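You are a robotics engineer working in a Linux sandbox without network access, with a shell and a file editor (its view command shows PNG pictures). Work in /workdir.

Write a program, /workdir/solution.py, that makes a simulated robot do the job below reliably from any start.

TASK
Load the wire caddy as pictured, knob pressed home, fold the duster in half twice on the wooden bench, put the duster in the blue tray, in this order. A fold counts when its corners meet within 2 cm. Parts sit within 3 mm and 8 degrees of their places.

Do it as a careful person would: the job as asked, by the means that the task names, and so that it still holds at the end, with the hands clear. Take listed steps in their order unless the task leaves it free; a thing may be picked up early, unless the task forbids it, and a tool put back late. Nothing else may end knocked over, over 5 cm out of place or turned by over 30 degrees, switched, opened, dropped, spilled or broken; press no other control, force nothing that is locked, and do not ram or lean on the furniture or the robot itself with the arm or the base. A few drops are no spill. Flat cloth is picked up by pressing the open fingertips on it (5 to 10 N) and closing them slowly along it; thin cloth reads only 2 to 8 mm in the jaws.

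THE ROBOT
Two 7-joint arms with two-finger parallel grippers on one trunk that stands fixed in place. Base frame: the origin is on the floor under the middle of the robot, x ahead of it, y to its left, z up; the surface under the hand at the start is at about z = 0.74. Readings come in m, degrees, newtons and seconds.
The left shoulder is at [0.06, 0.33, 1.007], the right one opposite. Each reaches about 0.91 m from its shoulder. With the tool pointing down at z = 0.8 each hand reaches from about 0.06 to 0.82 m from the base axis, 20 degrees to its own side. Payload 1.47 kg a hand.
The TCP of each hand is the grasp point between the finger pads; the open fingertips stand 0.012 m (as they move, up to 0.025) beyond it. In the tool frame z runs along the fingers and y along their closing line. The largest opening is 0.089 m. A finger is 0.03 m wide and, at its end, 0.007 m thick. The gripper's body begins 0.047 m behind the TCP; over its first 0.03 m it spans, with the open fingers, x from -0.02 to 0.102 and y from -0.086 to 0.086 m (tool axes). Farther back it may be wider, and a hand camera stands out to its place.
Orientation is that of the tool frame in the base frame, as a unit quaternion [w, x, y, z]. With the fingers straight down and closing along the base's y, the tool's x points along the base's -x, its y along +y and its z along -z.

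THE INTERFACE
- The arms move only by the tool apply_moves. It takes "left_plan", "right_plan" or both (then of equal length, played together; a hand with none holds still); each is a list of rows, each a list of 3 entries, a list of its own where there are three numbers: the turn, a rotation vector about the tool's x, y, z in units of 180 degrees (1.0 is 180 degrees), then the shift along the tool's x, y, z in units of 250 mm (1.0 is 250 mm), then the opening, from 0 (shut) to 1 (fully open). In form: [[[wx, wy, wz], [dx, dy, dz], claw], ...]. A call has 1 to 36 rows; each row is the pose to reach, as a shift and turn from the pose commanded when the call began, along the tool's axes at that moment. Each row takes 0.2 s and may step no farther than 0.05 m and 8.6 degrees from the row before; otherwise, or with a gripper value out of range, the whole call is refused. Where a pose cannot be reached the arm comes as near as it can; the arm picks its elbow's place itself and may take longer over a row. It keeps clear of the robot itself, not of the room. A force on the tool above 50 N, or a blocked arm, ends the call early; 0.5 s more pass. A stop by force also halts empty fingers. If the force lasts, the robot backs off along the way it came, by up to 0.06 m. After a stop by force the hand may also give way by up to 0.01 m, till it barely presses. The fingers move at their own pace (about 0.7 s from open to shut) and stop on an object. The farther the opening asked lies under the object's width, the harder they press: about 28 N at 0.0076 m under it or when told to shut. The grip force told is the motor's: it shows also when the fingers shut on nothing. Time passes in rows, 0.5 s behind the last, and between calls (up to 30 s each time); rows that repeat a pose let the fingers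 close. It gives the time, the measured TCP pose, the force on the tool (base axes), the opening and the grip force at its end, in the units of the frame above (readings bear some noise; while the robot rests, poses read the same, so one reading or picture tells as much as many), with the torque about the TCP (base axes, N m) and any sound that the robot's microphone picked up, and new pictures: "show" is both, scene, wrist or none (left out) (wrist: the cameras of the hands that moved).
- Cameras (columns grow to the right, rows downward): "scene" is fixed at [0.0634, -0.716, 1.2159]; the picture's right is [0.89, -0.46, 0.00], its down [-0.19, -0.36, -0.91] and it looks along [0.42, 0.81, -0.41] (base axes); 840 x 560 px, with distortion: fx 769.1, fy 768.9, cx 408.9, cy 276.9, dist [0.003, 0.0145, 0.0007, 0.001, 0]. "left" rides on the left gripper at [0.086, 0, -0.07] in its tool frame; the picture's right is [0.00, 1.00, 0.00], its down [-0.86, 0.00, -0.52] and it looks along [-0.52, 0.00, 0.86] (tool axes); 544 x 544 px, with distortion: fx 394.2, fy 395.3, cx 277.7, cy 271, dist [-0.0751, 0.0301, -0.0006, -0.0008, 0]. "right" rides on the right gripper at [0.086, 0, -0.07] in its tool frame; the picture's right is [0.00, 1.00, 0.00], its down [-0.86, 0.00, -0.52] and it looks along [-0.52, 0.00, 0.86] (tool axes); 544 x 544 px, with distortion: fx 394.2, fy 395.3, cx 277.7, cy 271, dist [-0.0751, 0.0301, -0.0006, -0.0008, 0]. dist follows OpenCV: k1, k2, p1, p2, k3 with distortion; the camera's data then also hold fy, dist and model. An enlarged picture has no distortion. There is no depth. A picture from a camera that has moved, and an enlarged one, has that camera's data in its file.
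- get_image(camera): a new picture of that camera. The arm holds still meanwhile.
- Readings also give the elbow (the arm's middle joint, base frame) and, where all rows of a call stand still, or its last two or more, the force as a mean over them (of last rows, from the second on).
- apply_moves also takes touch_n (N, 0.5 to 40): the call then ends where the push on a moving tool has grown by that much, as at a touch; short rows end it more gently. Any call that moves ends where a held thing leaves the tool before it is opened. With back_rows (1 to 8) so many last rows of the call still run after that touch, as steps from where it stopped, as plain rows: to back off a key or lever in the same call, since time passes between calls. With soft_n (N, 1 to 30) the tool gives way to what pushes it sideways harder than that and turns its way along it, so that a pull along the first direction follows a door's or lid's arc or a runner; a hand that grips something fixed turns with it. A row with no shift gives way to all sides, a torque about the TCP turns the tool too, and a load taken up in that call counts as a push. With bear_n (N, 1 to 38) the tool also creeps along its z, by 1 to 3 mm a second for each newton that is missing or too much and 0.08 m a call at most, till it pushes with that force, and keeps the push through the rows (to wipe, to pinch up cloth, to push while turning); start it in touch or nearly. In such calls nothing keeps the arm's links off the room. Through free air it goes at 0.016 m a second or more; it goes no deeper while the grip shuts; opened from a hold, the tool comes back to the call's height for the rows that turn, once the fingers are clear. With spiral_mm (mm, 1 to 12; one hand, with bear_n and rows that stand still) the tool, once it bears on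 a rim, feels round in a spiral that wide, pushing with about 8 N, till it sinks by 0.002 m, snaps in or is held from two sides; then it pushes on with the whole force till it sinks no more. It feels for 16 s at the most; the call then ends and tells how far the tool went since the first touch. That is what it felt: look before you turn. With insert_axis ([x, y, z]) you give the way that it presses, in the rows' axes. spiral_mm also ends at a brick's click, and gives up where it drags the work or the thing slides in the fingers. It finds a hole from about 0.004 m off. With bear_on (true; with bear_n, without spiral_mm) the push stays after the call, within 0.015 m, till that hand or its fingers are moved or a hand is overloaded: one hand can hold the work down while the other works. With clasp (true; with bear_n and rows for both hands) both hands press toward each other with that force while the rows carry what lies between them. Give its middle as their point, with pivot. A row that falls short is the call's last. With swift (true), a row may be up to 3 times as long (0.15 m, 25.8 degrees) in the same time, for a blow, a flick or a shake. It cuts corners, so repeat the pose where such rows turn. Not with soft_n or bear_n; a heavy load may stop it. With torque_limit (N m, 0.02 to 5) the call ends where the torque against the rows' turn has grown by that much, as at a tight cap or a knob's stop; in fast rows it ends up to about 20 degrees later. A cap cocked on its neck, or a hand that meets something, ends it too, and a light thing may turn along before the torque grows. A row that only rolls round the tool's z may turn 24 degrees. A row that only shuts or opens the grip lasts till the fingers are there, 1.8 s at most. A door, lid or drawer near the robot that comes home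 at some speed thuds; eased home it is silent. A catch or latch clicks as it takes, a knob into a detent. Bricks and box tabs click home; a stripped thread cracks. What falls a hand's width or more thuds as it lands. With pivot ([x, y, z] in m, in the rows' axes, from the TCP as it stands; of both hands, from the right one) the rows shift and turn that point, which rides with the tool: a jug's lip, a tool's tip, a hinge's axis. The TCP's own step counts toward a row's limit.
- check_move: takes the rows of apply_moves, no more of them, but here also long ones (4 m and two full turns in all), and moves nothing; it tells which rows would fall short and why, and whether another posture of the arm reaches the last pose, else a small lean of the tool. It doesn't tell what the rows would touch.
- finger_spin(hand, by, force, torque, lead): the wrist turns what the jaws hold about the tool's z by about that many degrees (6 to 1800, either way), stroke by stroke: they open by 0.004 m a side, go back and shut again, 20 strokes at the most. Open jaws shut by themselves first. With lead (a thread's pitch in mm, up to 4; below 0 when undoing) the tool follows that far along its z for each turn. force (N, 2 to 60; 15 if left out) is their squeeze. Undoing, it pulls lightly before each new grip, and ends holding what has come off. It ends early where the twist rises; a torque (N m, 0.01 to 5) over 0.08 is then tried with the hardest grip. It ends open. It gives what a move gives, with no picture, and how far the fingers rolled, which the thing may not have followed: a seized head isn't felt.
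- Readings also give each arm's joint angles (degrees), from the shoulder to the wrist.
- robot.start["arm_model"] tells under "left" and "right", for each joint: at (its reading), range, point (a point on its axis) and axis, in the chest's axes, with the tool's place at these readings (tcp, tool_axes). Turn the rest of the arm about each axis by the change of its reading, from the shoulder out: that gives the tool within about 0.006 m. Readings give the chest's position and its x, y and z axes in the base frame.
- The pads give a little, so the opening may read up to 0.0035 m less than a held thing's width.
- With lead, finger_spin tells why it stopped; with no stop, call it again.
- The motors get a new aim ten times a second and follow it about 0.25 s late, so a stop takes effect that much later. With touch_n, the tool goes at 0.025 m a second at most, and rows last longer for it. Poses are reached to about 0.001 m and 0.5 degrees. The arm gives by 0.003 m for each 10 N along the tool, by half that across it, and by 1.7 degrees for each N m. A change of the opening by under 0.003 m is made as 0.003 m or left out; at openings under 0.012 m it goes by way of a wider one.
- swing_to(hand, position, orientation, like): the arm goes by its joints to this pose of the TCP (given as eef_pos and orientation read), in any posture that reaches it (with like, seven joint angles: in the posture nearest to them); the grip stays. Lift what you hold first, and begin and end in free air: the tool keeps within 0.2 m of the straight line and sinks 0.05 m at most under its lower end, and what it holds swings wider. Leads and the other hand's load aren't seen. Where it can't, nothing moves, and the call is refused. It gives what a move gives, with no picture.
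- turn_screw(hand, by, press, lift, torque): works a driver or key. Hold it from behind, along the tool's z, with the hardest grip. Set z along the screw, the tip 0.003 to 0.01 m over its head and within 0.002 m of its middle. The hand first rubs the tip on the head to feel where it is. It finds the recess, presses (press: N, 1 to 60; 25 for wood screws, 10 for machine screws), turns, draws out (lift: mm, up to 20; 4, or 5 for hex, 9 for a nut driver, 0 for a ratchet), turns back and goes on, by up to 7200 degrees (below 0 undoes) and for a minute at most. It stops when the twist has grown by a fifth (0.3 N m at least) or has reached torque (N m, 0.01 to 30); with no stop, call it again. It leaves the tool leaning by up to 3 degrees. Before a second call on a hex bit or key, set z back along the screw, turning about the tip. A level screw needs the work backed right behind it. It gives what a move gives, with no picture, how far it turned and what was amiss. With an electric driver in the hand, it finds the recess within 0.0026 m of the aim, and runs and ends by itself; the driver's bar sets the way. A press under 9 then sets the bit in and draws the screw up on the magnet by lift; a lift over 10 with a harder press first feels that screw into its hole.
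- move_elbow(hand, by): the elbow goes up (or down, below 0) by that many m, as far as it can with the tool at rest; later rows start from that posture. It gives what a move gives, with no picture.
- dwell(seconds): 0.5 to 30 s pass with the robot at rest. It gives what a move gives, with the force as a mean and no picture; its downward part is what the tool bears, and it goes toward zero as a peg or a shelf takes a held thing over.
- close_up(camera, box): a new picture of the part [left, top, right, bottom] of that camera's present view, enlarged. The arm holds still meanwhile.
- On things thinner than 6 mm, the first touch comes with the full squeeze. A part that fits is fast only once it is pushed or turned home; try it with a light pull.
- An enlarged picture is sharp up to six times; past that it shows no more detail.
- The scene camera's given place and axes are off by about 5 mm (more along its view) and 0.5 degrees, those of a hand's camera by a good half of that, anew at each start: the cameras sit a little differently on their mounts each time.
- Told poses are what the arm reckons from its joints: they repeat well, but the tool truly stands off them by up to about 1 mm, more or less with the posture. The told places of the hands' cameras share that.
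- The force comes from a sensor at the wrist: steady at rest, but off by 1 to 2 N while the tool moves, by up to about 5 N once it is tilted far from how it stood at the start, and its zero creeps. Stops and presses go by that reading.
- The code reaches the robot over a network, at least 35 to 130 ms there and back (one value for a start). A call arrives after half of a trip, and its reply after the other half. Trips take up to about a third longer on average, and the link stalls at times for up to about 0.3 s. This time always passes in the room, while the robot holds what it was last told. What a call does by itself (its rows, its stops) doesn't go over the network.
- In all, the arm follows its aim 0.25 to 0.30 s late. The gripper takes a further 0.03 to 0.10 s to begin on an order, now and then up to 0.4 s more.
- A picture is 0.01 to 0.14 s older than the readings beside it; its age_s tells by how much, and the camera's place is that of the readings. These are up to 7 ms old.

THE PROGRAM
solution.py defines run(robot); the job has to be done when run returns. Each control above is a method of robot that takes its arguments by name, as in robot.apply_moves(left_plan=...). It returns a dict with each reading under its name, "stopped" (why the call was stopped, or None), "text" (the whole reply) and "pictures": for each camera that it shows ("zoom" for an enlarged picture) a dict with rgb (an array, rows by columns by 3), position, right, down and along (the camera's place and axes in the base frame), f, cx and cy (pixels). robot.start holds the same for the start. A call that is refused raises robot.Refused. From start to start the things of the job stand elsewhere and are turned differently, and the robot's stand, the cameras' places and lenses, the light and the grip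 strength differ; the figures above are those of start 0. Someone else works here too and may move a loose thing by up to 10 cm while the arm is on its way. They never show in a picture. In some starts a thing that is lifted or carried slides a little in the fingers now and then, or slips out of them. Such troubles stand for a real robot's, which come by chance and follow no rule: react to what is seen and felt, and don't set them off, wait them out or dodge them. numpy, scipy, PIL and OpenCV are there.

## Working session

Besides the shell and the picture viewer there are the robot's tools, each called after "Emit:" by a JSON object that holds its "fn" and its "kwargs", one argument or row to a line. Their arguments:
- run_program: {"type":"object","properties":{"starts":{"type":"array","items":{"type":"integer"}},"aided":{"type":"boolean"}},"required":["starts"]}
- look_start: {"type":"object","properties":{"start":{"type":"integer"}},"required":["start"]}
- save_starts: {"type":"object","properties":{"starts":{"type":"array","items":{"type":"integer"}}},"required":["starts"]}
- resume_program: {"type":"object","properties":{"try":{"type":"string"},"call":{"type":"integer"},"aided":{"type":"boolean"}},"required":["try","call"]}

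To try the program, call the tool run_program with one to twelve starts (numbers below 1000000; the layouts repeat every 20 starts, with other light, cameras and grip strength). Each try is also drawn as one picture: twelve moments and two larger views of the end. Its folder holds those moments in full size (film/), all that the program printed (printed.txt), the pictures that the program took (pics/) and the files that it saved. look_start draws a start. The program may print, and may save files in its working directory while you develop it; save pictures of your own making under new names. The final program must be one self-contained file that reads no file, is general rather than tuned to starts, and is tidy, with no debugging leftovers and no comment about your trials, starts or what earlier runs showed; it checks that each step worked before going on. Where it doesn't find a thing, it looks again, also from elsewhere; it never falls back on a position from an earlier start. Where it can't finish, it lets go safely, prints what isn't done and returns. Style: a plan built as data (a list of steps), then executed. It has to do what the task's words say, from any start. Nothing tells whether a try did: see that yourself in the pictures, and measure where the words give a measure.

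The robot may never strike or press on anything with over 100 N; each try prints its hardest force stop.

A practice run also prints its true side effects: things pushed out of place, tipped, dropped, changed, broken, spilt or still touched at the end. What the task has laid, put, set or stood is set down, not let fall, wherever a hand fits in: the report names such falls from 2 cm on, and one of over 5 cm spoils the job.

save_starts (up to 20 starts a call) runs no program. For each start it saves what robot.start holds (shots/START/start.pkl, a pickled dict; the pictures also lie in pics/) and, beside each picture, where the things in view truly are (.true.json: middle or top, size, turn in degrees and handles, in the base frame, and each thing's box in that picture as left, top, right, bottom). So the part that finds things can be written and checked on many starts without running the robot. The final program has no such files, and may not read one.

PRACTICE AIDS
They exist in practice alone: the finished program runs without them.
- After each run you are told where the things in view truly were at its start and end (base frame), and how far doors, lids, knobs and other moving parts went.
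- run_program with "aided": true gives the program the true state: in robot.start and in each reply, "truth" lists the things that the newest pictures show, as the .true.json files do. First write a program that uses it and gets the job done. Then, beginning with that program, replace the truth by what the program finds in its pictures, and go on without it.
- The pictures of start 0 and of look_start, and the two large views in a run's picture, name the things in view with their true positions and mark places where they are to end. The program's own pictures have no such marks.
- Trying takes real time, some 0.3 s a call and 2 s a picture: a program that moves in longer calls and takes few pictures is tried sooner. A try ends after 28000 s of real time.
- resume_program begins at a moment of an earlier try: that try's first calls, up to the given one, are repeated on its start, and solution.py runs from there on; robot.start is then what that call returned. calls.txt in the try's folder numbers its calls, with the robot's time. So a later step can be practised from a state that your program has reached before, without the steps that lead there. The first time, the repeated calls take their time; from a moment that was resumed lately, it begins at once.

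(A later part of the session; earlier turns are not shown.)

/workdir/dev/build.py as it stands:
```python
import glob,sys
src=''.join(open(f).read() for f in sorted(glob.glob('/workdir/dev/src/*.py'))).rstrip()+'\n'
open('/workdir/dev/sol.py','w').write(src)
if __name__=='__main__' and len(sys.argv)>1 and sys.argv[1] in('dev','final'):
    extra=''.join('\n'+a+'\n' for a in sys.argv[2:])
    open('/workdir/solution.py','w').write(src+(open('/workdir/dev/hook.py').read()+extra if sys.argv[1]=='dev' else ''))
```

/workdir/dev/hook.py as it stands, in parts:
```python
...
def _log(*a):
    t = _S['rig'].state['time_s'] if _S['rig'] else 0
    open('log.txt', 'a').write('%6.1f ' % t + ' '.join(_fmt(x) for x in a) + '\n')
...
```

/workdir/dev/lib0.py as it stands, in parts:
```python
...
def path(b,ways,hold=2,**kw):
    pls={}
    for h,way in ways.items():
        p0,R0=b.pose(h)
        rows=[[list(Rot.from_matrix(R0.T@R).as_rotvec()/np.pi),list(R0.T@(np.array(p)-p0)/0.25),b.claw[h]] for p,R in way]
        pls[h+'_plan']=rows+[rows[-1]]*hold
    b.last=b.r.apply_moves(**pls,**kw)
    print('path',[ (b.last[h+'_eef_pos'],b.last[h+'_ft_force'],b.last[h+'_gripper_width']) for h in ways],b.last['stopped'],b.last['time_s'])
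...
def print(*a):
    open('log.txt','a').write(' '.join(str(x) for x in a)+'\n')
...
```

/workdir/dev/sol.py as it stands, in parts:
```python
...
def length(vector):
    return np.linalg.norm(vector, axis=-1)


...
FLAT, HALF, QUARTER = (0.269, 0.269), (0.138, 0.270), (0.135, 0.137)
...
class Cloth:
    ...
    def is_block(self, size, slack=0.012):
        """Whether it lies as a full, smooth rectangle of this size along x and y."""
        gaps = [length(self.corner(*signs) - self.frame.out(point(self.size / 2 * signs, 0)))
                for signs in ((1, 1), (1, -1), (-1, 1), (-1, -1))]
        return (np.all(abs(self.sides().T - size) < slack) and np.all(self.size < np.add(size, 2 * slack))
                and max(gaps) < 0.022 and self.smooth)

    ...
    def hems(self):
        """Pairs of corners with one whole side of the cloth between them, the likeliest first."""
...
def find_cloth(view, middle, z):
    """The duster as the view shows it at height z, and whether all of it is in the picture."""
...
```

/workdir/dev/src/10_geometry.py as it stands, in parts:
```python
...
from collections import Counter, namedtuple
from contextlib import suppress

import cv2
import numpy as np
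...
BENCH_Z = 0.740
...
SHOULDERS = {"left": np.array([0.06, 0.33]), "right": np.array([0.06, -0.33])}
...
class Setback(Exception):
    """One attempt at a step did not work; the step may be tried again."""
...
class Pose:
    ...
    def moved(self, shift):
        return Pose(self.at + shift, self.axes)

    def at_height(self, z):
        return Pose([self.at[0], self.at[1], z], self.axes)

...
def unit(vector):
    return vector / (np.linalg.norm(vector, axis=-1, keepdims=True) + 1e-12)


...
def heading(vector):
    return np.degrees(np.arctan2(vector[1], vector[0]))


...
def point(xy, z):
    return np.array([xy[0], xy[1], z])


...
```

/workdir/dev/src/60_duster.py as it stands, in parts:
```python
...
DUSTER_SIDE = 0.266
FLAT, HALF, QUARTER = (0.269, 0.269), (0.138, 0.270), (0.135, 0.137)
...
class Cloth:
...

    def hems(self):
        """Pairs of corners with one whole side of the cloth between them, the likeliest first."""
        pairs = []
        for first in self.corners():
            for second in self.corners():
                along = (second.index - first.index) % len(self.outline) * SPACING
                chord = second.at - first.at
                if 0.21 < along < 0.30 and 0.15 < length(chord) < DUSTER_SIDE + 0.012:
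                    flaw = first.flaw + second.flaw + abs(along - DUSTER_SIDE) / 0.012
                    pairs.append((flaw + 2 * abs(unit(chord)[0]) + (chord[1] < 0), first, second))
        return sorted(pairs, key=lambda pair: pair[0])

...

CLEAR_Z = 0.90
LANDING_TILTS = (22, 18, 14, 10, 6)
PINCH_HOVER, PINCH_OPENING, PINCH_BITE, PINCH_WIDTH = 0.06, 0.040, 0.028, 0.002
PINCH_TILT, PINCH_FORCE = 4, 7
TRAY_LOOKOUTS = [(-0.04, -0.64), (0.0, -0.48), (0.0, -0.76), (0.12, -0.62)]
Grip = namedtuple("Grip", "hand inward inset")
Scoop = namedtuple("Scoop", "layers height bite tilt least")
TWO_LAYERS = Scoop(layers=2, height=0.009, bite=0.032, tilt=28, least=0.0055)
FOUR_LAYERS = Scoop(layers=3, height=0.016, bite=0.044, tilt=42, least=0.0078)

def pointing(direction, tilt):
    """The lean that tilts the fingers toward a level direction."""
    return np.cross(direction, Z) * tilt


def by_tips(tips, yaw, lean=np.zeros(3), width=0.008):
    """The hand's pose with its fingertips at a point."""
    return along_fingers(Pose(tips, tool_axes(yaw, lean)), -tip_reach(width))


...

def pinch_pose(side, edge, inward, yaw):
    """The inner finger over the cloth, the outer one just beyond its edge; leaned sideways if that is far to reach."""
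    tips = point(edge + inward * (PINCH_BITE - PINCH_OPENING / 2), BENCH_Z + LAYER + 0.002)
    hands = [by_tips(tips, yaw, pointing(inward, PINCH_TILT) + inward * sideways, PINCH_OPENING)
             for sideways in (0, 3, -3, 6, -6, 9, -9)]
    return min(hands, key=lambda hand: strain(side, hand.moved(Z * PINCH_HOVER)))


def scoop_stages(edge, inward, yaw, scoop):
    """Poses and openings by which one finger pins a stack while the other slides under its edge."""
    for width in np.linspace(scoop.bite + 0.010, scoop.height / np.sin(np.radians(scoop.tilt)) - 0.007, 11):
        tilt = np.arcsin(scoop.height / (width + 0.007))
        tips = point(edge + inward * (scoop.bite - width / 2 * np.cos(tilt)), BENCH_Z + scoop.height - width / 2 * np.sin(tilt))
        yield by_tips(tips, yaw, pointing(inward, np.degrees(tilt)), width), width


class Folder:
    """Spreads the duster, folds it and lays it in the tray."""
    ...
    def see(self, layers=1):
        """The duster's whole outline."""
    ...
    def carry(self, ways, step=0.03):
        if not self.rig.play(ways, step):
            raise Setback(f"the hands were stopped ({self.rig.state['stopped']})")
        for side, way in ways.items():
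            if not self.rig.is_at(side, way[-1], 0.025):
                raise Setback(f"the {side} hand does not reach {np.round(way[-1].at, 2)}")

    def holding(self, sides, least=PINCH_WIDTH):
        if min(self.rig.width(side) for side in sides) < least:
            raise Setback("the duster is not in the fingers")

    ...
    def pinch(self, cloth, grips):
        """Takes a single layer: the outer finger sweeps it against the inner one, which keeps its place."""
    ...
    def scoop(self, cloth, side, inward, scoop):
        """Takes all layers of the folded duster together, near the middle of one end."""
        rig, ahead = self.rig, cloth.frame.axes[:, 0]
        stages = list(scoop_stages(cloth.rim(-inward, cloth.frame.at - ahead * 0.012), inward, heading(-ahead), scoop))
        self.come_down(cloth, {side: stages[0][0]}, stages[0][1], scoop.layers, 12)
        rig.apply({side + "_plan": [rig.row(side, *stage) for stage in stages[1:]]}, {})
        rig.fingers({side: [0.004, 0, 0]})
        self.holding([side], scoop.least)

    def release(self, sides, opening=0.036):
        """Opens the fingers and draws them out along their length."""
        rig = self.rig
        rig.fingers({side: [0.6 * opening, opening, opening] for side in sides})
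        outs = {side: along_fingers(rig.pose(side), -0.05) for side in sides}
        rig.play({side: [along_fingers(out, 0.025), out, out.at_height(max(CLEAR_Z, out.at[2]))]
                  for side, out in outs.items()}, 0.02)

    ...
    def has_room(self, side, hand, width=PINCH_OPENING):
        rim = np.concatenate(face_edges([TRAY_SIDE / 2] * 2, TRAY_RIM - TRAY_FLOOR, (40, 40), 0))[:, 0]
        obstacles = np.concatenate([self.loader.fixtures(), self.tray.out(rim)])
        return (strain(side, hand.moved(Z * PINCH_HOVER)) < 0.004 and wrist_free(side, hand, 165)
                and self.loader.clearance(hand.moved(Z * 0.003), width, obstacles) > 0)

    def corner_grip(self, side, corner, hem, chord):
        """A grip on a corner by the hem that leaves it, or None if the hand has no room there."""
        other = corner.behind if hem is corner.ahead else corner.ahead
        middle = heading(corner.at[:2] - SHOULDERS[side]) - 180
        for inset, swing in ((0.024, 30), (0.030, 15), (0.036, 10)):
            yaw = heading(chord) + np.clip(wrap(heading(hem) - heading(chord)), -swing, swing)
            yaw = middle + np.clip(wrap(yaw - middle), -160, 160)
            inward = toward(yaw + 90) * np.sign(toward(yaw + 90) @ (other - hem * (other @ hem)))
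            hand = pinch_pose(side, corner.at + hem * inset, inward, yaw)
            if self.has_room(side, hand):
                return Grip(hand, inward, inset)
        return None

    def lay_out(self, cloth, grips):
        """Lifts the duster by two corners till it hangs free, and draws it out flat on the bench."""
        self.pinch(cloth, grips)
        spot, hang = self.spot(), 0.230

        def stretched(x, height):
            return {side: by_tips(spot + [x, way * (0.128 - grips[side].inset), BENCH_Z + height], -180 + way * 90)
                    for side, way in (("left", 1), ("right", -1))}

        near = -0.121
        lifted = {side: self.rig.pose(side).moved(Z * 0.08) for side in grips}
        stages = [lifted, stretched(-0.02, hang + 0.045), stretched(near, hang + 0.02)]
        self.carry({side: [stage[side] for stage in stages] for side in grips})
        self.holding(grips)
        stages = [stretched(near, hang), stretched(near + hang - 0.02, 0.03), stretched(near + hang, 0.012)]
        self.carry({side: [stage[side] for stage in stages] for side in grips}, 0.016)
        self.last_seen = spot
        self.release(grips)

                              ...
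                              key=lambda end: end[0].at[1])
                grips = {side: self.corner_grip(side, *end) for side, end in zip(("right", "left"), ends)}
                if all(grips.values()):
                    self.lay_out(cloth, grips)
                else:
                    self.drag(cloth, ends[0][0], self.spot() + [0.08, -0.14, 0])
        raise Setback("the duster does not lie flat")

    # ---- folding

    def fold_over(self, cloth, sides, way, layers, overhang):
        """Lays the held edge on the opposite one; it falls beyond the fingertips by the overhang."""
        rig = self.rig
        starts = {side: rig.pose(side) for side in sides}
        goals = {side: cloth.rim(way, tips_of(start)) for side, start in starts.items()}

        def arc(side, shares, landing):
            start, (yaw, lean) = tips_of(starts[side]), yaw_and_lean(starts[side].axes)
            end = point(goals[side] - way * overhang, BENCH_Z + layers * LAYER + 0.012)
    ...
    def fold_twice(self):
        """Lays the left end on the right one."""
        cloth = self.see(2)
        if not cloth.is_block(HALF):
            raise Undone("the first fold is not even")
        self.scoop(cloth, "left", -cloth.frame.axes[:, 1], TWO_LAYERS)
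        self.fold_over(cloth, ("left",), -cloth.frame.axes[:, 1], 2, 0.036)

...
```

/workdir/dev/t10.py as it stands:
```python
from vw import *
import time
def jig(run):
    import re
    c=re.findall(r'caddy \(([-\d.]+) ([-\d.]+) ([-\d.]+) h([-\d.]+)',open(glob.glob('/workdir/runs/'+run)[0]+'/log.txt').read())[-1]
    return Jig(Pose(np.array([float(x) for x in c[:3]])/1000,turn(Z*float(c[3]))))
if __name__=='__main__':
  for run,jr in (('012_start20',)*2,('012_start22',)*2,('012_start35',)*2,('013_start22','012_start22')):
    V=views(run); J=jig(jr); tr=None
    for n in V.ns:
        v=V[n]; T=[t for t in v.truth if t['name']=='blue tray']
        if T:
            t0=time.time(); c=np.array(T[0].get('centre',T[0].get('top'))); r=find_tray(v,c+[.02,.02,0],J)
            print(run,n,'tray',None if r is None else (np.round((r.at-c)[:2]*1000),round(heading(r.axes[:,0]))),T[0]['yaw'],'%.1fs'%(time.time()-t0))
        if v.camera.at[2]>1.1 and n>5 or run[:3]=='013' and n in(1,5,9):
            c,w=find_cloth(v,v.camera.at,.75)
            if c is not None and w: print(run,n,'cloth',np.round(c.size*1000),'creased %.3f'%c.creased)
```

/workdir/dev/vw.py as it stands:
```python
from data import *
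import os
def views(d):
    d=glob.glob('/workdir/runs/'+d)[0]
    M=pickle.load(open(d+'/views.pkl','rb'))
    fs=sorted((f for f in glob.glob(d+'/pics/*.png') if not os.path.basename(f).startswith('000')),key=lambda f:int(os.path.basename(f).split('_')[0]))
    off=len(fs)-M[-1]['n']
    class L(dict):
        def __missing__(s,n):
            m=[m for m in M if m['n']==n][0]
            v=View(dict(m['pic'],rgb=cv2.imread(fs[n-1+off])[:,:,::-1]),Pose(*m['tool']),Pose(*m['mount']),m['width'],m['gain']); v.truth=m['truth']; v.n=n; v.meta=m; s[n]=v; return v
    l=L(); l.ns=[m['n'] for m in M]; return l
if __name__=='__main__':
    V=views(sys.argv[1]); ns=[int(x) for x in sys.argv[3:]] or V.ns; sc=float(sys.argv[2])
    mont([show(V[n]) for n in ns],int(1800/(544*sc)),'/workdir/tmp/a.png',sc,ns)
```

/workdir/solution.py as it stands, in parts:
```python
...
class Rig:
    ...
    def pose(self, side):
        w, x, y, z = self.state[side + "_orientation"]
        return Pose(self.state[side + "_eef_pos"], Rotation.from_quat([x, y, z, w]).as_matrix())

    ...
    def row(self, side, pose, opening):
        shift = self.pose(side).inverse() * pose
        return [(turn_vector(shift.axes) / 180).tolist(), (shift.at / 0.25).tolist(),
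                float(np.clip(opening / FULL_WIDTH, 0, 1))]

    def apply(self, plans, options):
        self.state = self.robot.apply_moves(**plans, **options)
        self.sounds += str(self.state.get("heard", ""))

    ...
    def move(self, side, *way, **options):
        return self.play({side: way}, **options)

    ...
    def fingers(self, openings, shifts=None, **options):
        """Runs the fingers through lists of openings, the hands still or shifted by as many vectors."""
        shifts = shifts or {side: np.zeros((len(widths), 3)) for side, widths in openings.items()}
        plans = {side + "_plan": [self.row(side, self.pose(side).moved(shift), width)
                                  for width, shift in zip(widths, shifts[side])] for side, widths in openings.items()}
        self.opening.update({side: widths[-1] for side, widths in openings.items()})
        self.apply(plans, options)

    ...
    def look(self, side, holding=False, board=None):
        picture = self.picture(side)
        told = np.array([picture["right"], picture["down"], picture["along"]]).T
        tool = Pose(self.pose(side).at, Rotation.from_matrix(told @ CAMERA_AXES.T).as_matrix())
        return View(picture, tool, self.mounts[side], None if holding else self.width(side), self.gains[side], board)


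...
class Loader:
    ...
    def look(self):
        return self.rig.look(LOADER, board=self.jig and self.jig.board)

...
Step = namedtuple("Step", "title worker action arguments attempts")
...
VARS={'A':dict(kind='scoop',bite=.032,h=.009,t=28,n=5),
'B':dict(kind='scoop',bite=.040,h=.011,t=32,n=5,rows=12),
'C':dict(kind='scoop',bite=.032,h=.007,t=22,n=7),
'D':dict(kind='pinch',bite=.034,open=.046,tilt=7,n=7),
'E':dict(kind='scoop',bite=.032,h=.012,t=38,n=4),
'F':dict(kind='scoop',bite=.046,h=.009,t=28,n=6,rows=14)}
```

View /workdir/tmp/a.png

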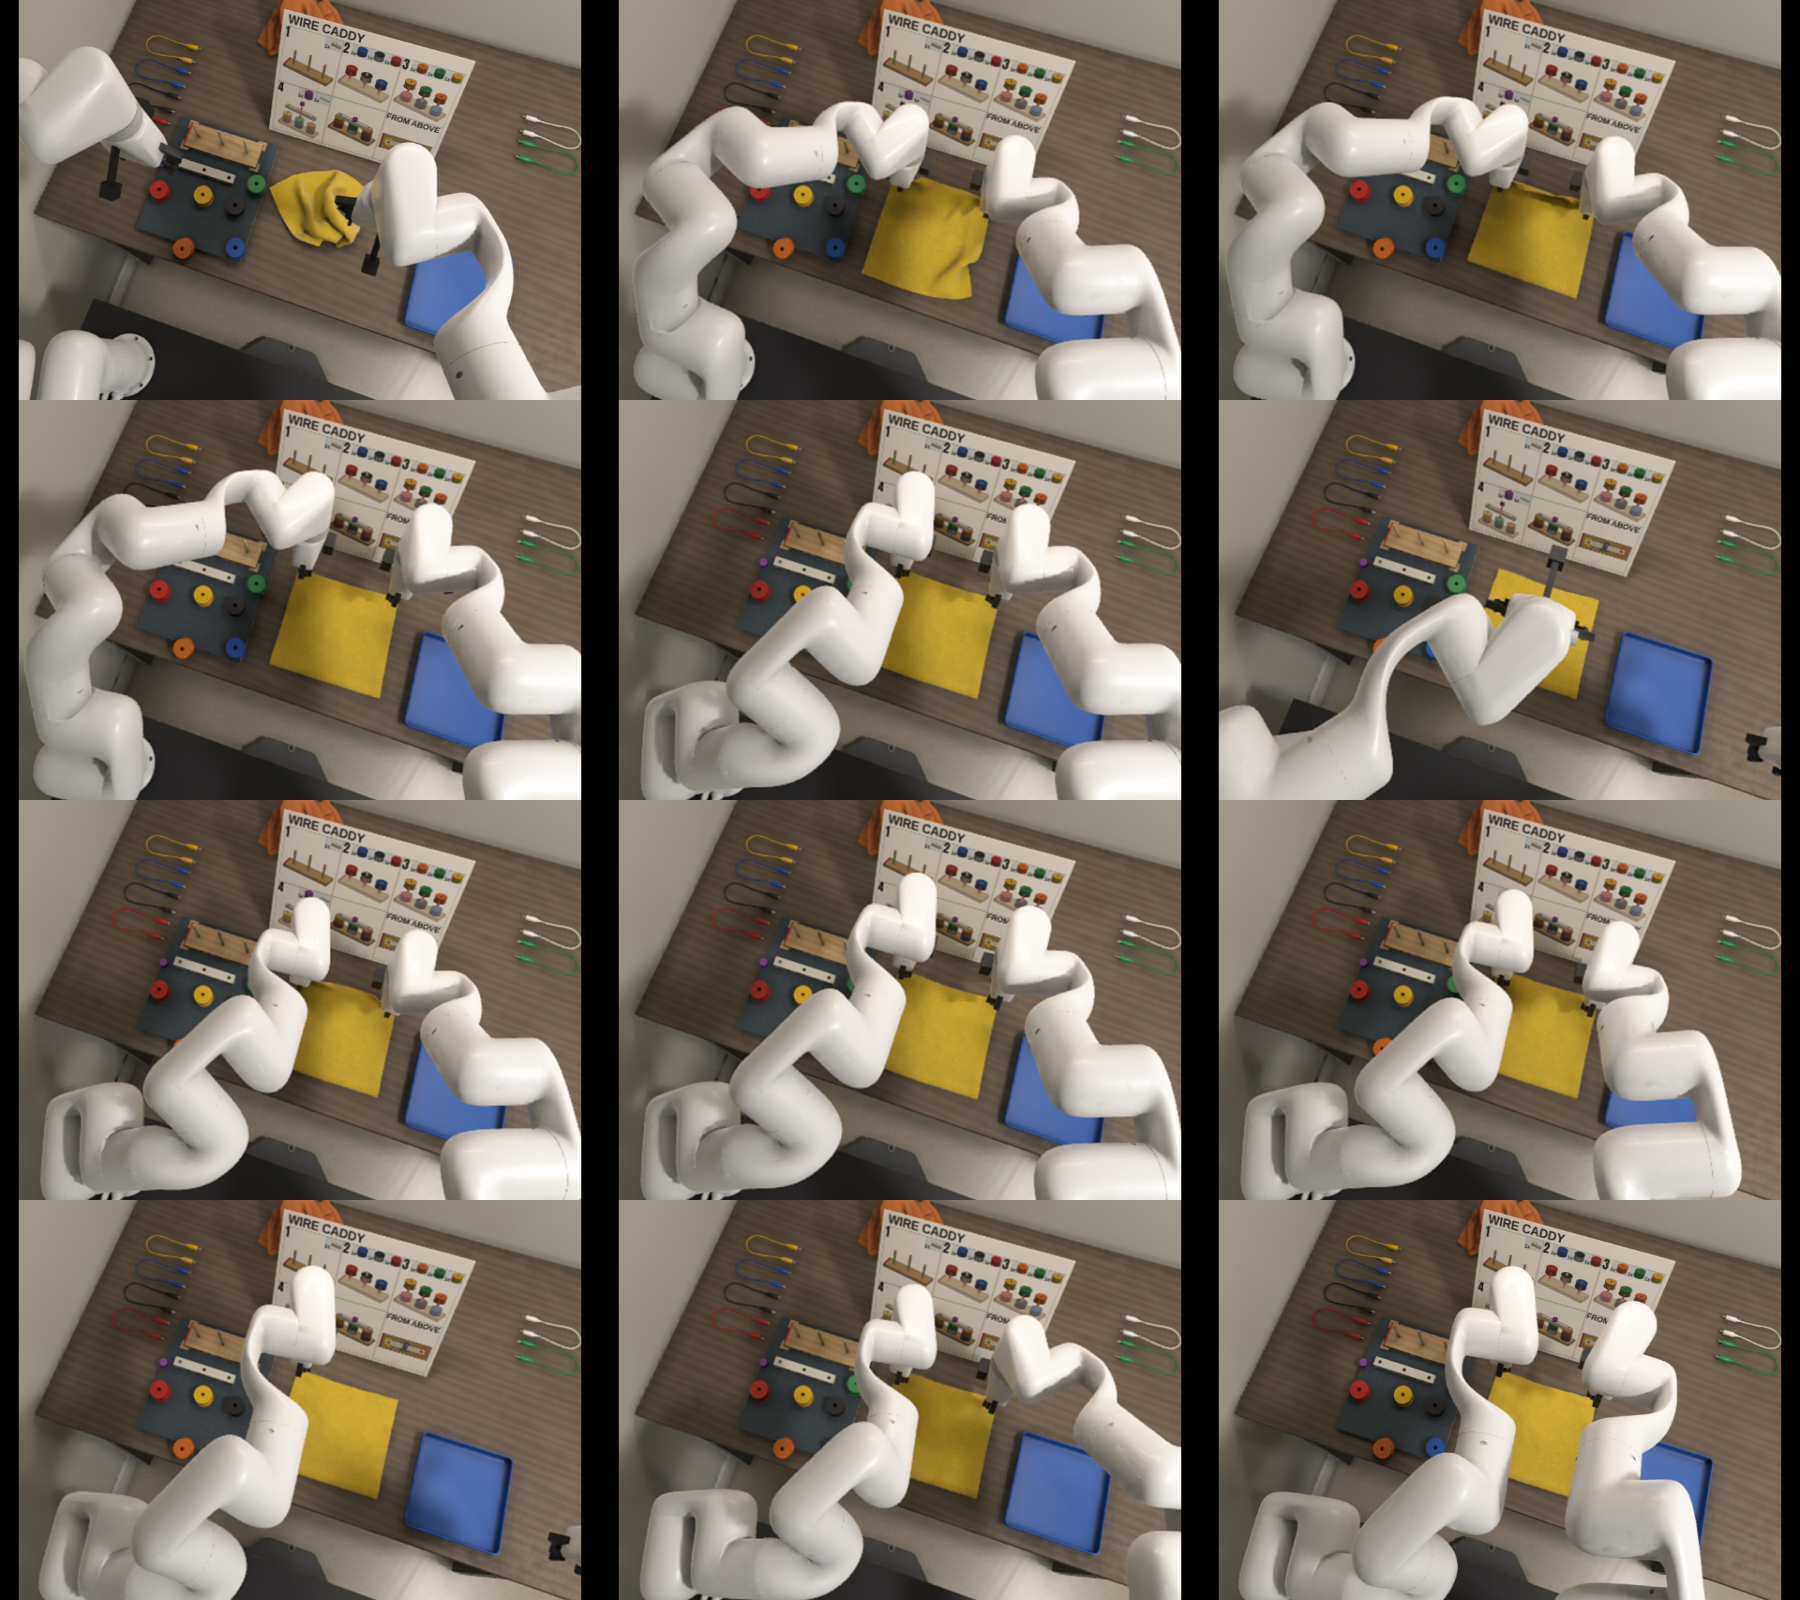

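```bash
cd /workdir/dev; cp -r src src_016; cat > t15.py <<'E'
from t10 import *
import re
for d in sorted(glob.glob('/workdir/runs/01[467]_*')):
    run=os.path.basename(d)
    L=open(d+'/log.txt').read().split('\n'); V=views(run); k=0
    for i,l in enumerate(L):
        if ' see ' in l and '-> Cloth' in l:
            n=int(re.search(r' V(\d+)',L[i-1])[1]); v=V[n]; c=np.array([t for t in v.truth if t['name']=='duster'][0]['own_corners'])
            cl=find_cloth(v,c.mean(0),.745)[0]
            if cl.is_block(FLAT): break
            out=[]
            for f,a,b in cl.hems()[:2]:
                ia,ib=[length(c[:,:2]-x.at[:2]).argmin() for x in (a,b)]
                out.append('f%.1f(%.1f %.1f) ch%.0f al%.0f %d-%d e%.0f,%.0f'%(f,a.flaw,b.flaw,length(a.at-b.at)*1e3,(b.index-a.index)%len(cl.outline)*2,ia,ib,1e3*length(c[ia,:2]-a.at[:2]),1e3*length(c[ib,:2]-b.at[:2])))
            print(run,n,'%.3f'%cl.area,' | '.join(out)); k+=1
            if k>2: break
E
python3 t15.py
```

```text
014_start41 39 0.032 f3.8(1.6 1.3) ch242 al270 2-3 e1,1 | f7.8(1.3 3.0) ch245 al290 3-1 e1,37
014_start41 41 0.031 f4.9(2.4 1.8) ch263 al270 2-3 e1,3
014_start44 34 0.032 f3.9(2.0 1.0) ch243 al270 2-3 e2,3 | f7.8(1.0 3.0) ch245 al292 3-1 e3,36
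014_start44 36 0.031 f5.5(2.5 2.1) ch264 al272 2-3 e2,5
014_start44 39 0.032 f5.1(2.7 1.4) ch264 al272 2-3 e2,5
014_start45 39 0.032 f4.4(1.6 1.7) ch244 al272 2-3 e1,2 | f8.1(1.7 2.9) ch246 al290 3-1 e2,36
014_start45 41 0.031 f6.1(2.9 2.3) ch264 al272 2-3 e2,5
014_start45 44 0.032 f5.1(3.1 1.1) ch264 al272 2-3 e2,5
014_start46 43 0.032 f4.3(1.9 1.4) ch242 al270 2-3 e1,2 | f7.8(1.4 2.9) ch245 al288 3-1 e2,37
014_start46 45 0.031 f4.6(2.5 1.2) ch263 al272 2-3 e0,5
014_start47 34 0.032 f4.5(2.2 1.5) ch242 al268 2-3 e3,4
014_start47 36 0.036 f3.4(1.5 1.3) ch264 al270 2-3 e4,7
014_start47 39 0.066 f2.5(1.3 0.9) ch260 al262 2-3 e1,3 | f5.6(0.9 2.4) ch258 al262 3-0 e3,1
014_start50 37 0.033 f3.6(1.2 1.7) ch243 al268 2-3 e1,11
014_start50 39 0.035 f4.9(2.4 1.7) ch264 al268 2-3 e2,4 | f7.1(2.6 2.4) ch231 al262 0-2 e27,2
016_start62 32 0.032 f4.4(2.0 1.4) ch243 al272 2-3 e4,5 | f7.7(1.4 2.9) ch245 al288 3-1 e5,34
016_start62 33 0.032 f4.4(1.8 1.7) ch243 al270 2-3 e5,4 | f8.3(1.7 2.7) ch250 al294 3-1 e4,38
016_start62 34 0.032 f4.5(1.9 1.7) ch243 al270 2-3 e6,5 | f8.3(1.7 2.8) ch249 al292 3-1 e5,38
016_start67 33 0.032 f4.8(2.7 1.1) ch243 al270 2-3 e2,3 | f7.2(1.1 2.8) ch242 al286 3-1 e3,36
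016_start67 34 0.032 f4.2(1.7 1.5) ch243 al270 2-3 e1,2 | f7.8(1.5 2.9) ch245 al288 3-1 e2,41
016_start67 36 0.031 f6.5(2.3 3.1) ch264 al272 2-3 e1,9
016_start68 34 0.032 f4.1(1.7 1.5) ch242 al270 2-3 e2,2
016_start68 37 0.071 f5.3(2.6 2.4) ch260 al262 2-3 e3,2 | f5.7(2.4 1.1) ch265 al268 3-0 e2,1
016_start68 39 0.047 f9.3(5.9 0.9) ch274 al292 2-0 e41,2
016_start69 33 0.032 f4.6(2.1 1.6) ch242 al270 2-3 e1,3 | f8.2(1.6 2.8) ch246 al292 3-1 e3,36
016_start70 33 0.033 f3.7(1.3 1.8) ch243 al268 2-3 e1,11
016_start70 35 0.035 f4.5(2.3 1.4) ch264 al268 2-3 e2,3 | f6.8(2.7 2.3) ch232 al266 0-2 e26,2
016_start70 37 0.035 f4.3(2.1 1.3) ch265 al270 2-3 e1,3 | f6.5(2.4 2.1) ch231 al264 0-2 e27,1
016_start71 41 0.032 f4.6(2.0 1.6) ch242 al270 2-3 e1,1
016_start73 32 0.032 f4.0(1.6 1.4) ch244 al272 2-3 e0,2 | f7.8(1.4 2.8) ch245 al290 3-1 e2,35
016_start74 33 0.032 f4.4(2.0 1.4) ch244 al272 2-3 e4,6 | f8.2(1.4 3.0) ch246 al292 3-1 e6,34
016_start74 34 0.033 f4.7(2.0 1.4) ch244 al274 2-3 e3,4 | f8.3(1.4 3.3) ch249 al290 3-1 e4,39
016_start75 33 0.032 f4.7(2.2 1.5) ch242 al270 2-3 e1,2 | f7.9(1.5 2.6) ch247 al292 3-1 e2,38
016_start76 32 0.032 f4.7(2.2 1.6) ch243 al270 2-3 e3,5 | f8.0(1.6 2.8) ch246 al290 3-1 e5,36
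016_start76 35 0.062 f2.7(1.5 1.1) ch264 al266 2-3 e1,3 | f5.9(1.7 1.8) ch245 al278 0-1 e14,2
016_start77 32 0.032 f3.4(1.1 1.4) ch243 al270 2-3 e0,1
016_start79 33 0.032 f4.6(2.3 1.3) ch243 al270 2-3 e3,2 | f8.2(1.3 3.3) ch245 al290 3-1 e2,37
016_start79 36 0.070 f4.3(2.1 2.0) ch261 al264 2-3 e4,2 | f5.4(2.0 1.3) ch266 al268 3-0 e2,2
017_start62 8 0.032 f4.3(2.0 1.4) ch244 al270 2-3 e5,4
017_start62 9 0.032 f4.3(2.0 1.3) ch244 al272 2-3 e5,3 | f8.0(1.3 3.2) ch248 al290 3-1 e3,40
017_start62 11 0.031 f4.6(2.3 1.3) ch259 al270 2-3 e4,7 | f10.4(3.0 2.3) ch204 al228 0-2 e22,4
017_start68 7 0.032 f4.4(2.0 1.5) ch243 al270 2-3 e2,1 | f7.7(1.5 2.6) ch245 al290 3-1 e1,37
017_start68 10 0.071 f4.8(2.5 2.0) ch260 al262 2-3 e4,1 | f5.0(2.0 0.7) ch259 al262 3-0 e1,1
017_start69 7 0.032 f4.2(1.6 1.7) ch243 al270 2-3 e1,3 | f8.5(1.7 3.0) ch246 al292 3-1 e3,36
017_start69 11 0.069 f4.4(1.0 1.8) ch264 al270 0-1 e1,3 | f4.8(2.0 2.3) ch258 al260 2-3 e2,2
017_start69 16 0.066 f2.9(1.9 1.0) ch264 al266 1-0 e2,0 | f6.9(2.6 2.4) ch273 al276 3-2 e26,26
017_start76 7 0.032 f4.6(1.8 1.7) ch243 al272 2-3 e1,4 | f7.8(1.7 2.4) ch246 al290 3-1 e4,36
017_start76 10 0.067 f4.1(3.2 0.5) ch260 al262 2-3 e1,4 | f5.9(2.0 1.8) ch269 al280 0-1 e16,2
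```

```bash
cd /workdir/dev; python3 - <<'E'
import re
p='src/60_duster.py'; s=open(p).read()
def rep(a,b):
    global s
    assert s.count(a)==1,(s.count(a),a); s=s.replace(a,b)
rep('0.15 < length(chord) < DUSTER_SIDE + 0.012','0.215 < length(chord) < DUSTER_SIDE + 0.012')
rep('''PINCH_HOVER, PINCH_OPENING, PINCH_BITE, PINCH_WIDTH = 0.06, 0.040, 0.028, 0.002
''','''PINCH_HOVER, PINCH_OPENING, PINCH_WIDTH = 0.06, 0.040, 0.002
EDGE_BITE, TOP_BITE = 0.028, 0.052
''')
rep('''Scoop = namedtuple("Scoop", "layers height bite tilt least")
TWO_LAYERS = Scoop(layers=2, height=0.009, bite=0.032, tilt=28, least=0.0055)
FOUR_LAYERS = Scoop(layers=3, height=0.016, bite=0.044, tilt=42, least=0.0078)''',
'''Scoop = namedtuple("Scoop", "layers height bite tilt force least")
TWO_LAYERS = Scoop(layers=2, height=0.009, bite=0.046, tilt=28, force=6, least=0.0055)
FOUR_LAYERS = Scoop(layers=3, height=0.016, bite=0.044, tilt=42, force=3, least=0.0078)''')
rep('''def pinch_pose(side, edge, inward, yaw):
    """The inner finger over the cloth, the outer one just beyond its edge; leaned sideways if that is far to reach."""
    tips = point(edge + inward * (PINCH_BITE - PINCH_OPENING / 2)''','''def pinch_pose(side, edge, inward, yaw, bite=EDGE_BITE):
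    """The open hand with its inner finger by the bite within the edge; leaned sideways if that is far to reach."""
    tips = point(edge + inward * (bite - PINCH_OPENING / 2)''')
rep('''    for width in np.linspace(scoop.bite + 0.010, scoop.height / np.sin(np.radians(scoop.tilt)) - 0.007, 11):''',
'''    for width in np.arange(scoop.height / np.sin(np.radians(scoop.tilt)) - 0.007, scoop.bite + 0.012, 0.0034)[::-1]:''')
rep('''        rig.apply({side + "_plan": [rig.row(side, *stage) for stage in stages[1:]]}, {})
        rig.fingers({side: [0.004, 0, 0]})''','''        rig.fingers({side: [stages[0][1]] * 2}, bear_n=scoop.force)
        rise = Z * (rig.pose(side).at - stages[0][0].at)
        rig.apply({side + "_plan": [rig.row(side, hand.moved(rise), width) for hand, width in stages[1:]]}, {})
        rig.fingers({side: [0.004, 0]})''')
rep('def corner_grip(self, side, corner, hem, chord):','def corner_grip(self, side, corner, hem, chord, bite):')
rep('corner.at + hem * inset, inward, yaw)','corner.at + hem * inset, inward, yaw, bite)')
a=s.index('    def lay_out('); b=s.index('    # ---- folding\n\n    def fold_over')
s=s[:a]+'''    def hem_grips(self, cloth, bites, near_side):
        """A grip for each hand on the two ends of one hem, or None."""
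        for first, second in cloth.hems(near_side)[:1]:
            ends = sorted([(first, first.ahead, second.at - first.at), (second, second.behind, first.at - second.at)],
                          key=lambda end: end[0].at[1])
            grips = {side: next(filter(None, (self.corner_grip(side, *end, bite) for bite in bites)), None)
                     for side, end in zip(("right", "left"), ends)}
            if all(grips.values()):
                return grips
        return None

    def lay_out(self, cloth, grips):
        """Lifts the duster by two corners till it hangs free, and draws it out flat on the bench."""
        self.pinch(cloth, grips)
        spot = self.spot()

        def stretched(side, *stations):
            way = 1 if side == "left" else -1
            return [by_tips(spot + [x, way * (0.128 - grips[side].inset), BENCH_Z + height], -180 + way * 90)
                    for x, height in stations]

        self.carry({side: [self.rig.pose(side).moved(Z * 0.08)] + stretched(side, (-0.02, 0.29), (-0.165, 0.29))
                    for side in grips})
        self.holding(grips)
        self.carry({side: stretched(side, (0.089, 0.03), (0.109, 0.012)) for side in grips}, 0.016)
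        self.last_seen = spot
        self.release(grips)

    def trail(self, side):
        """Lifts the duster with one hand till it hangs free, and draws it out toward that hand's side."""
        rig, spot, way = self.rig, self.spot(), Y * (1 if side == "left" else -1)
        high, drawn, low = (by_tips(spot + way * along + Z * (BENCH_Z + height), -180, pointing(-way, tilt))
                            for along, height, tilt in ((-0.20, 0.385, 45), (0.12, 0.035, 20), (0.14, 0.014, 20)))
        rig.move(side, rig.pose(side).at_height(1.05), high, step=0.03)
        self.holding([side])
        self.carry({side: [drawn, low]}, 0.02)
        self.last_seen = spot
        self.release([side])

    def shake_out(self, cloth):
        """Takes the duster's top layer at its outermost tip, so that the rest falls open."""
        middle = cloth.outline.mean(0)
        for tip in sorted(cloth.outline[::4], key=lambda tip: -length(tip - middle - [0.02, 0.02, 0])):
            inward = unit(middle - tip)
            for side, square in product(SHOULDERS, (90, -90)):
                hand = pinch_pose(side, tip, inward, heading(inward) + square, TOP_BITE)
                if self.has_room(side, hand):
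                    self.pinch(cloth, {side: Grip(hand, inward, 0)})
                    return self.trail(side)
        raise Setback("neither hand has room to take the duster")

    def spread(self):
        """Gets the duster to lie flat."""
        for _ in range(ROUNDS):
            cloth = self.see()
            if cloth.is_block(FLAT):
                return
            doubled = cloth.smooth and cloth.area < 0.045
            grips = self.hem_grips(cloth, [TOP_BITE] if doubled else [EDGE_BITE, TOP_BITE], doubled)
            if grips:
                self.lay_out(cloth, grips)
            else:
                self.shake_out(cloth)
        raise Setback("the duster does not lie flat")

'''+s[b:]
rep('''    def hems(self):
        """Pairs of corners with one whole side of the cloth between them, the likeliest first."""''','''    def hems(self, near_side):
        """Pairs of corners with one whole side of the cloth between them, the likeliest first."""''')
rep('''pairs.append((flaw + 2 * abs(unit(chord)[0]) + (chord[1] < 0), first, second))
        return sorted(pairs, key=lambda pair: pair[0])''','''flaw += 2 * abs(unit(chord)[0]) + (chord[1] < 0) * (-9 if near_side else 1)
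                    pairs.append((flaw, first, second))
        return [pair[1:] for pair in sorted(pairs, key=lambda pair: pair[0])]''')
rep('CLEAR_Z = 0.90\n','CLEAR_Z = 0.90\nROUNDS = 6\n')
rep('-cloth.frame.axes[:, 1], 2, 0.036)','-cloth.frame.axes[:, 1], 2, TWO_LAYERS.bite + 0.004)')
open(p,'w').write(s)
p='src/10_geometry.py'; s=open(p).read()
rep('from contextlib import suppress\n','from contextlib import suppress\nfrom itertools import product\n'); open(p,'w').write(s)
p='hook.py'; s=open(p).read()
rep("'drag', ","'shake_out', 'trail', ")
s+='''_ho = Folder.holding
def _h(self, sides, least=PINCH_WIDTH):
    side = list(sides)[0]
    if PEEK and self.rig.pose(side).at[2] > 0.95: self.rig.look(side)
    _ho(self, sides, least)
Folder.holding = _h
PEEK = 0
'''
open(p,'w').write(s)
E
cat > x_m2.py <<'E'
PEEK=1; ROUNDS=4
def note(self):
    c=self.see(3); c.is_block(QUARTER)
def vary(self):
    global TWO_LAYERS
    k=int(self.rig.mounts['left'].at[0]*1e6)%len(VARS); TWO_LAYERS=TWO_LAYERS._replace(**VARS[k]); _log('VARIANT',str(VARS[k]))
Folder.note=note; Folder.vary=vary
one=lambda s: s._replace(attempts=2 if 'spread' not in s.title else 1)
PLAN=PLAN[:1]+[Step('vary','folder','vary',(),1)]+[one(s) for s in PLAN[10:13]]+[Step('note','folder','note',(),1),Step('again','folder','spread',(),1),Step('note','folder','note',(),1)]
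E
python3 build.py dev "$(cat x_m2.py)" "VARS=[dict(bite=.046),dict(bite=.054,force=5)]"; python3 -m pyflakes /workdir/solution.py 2>/dev/null | head
```

```text
(no output)
```

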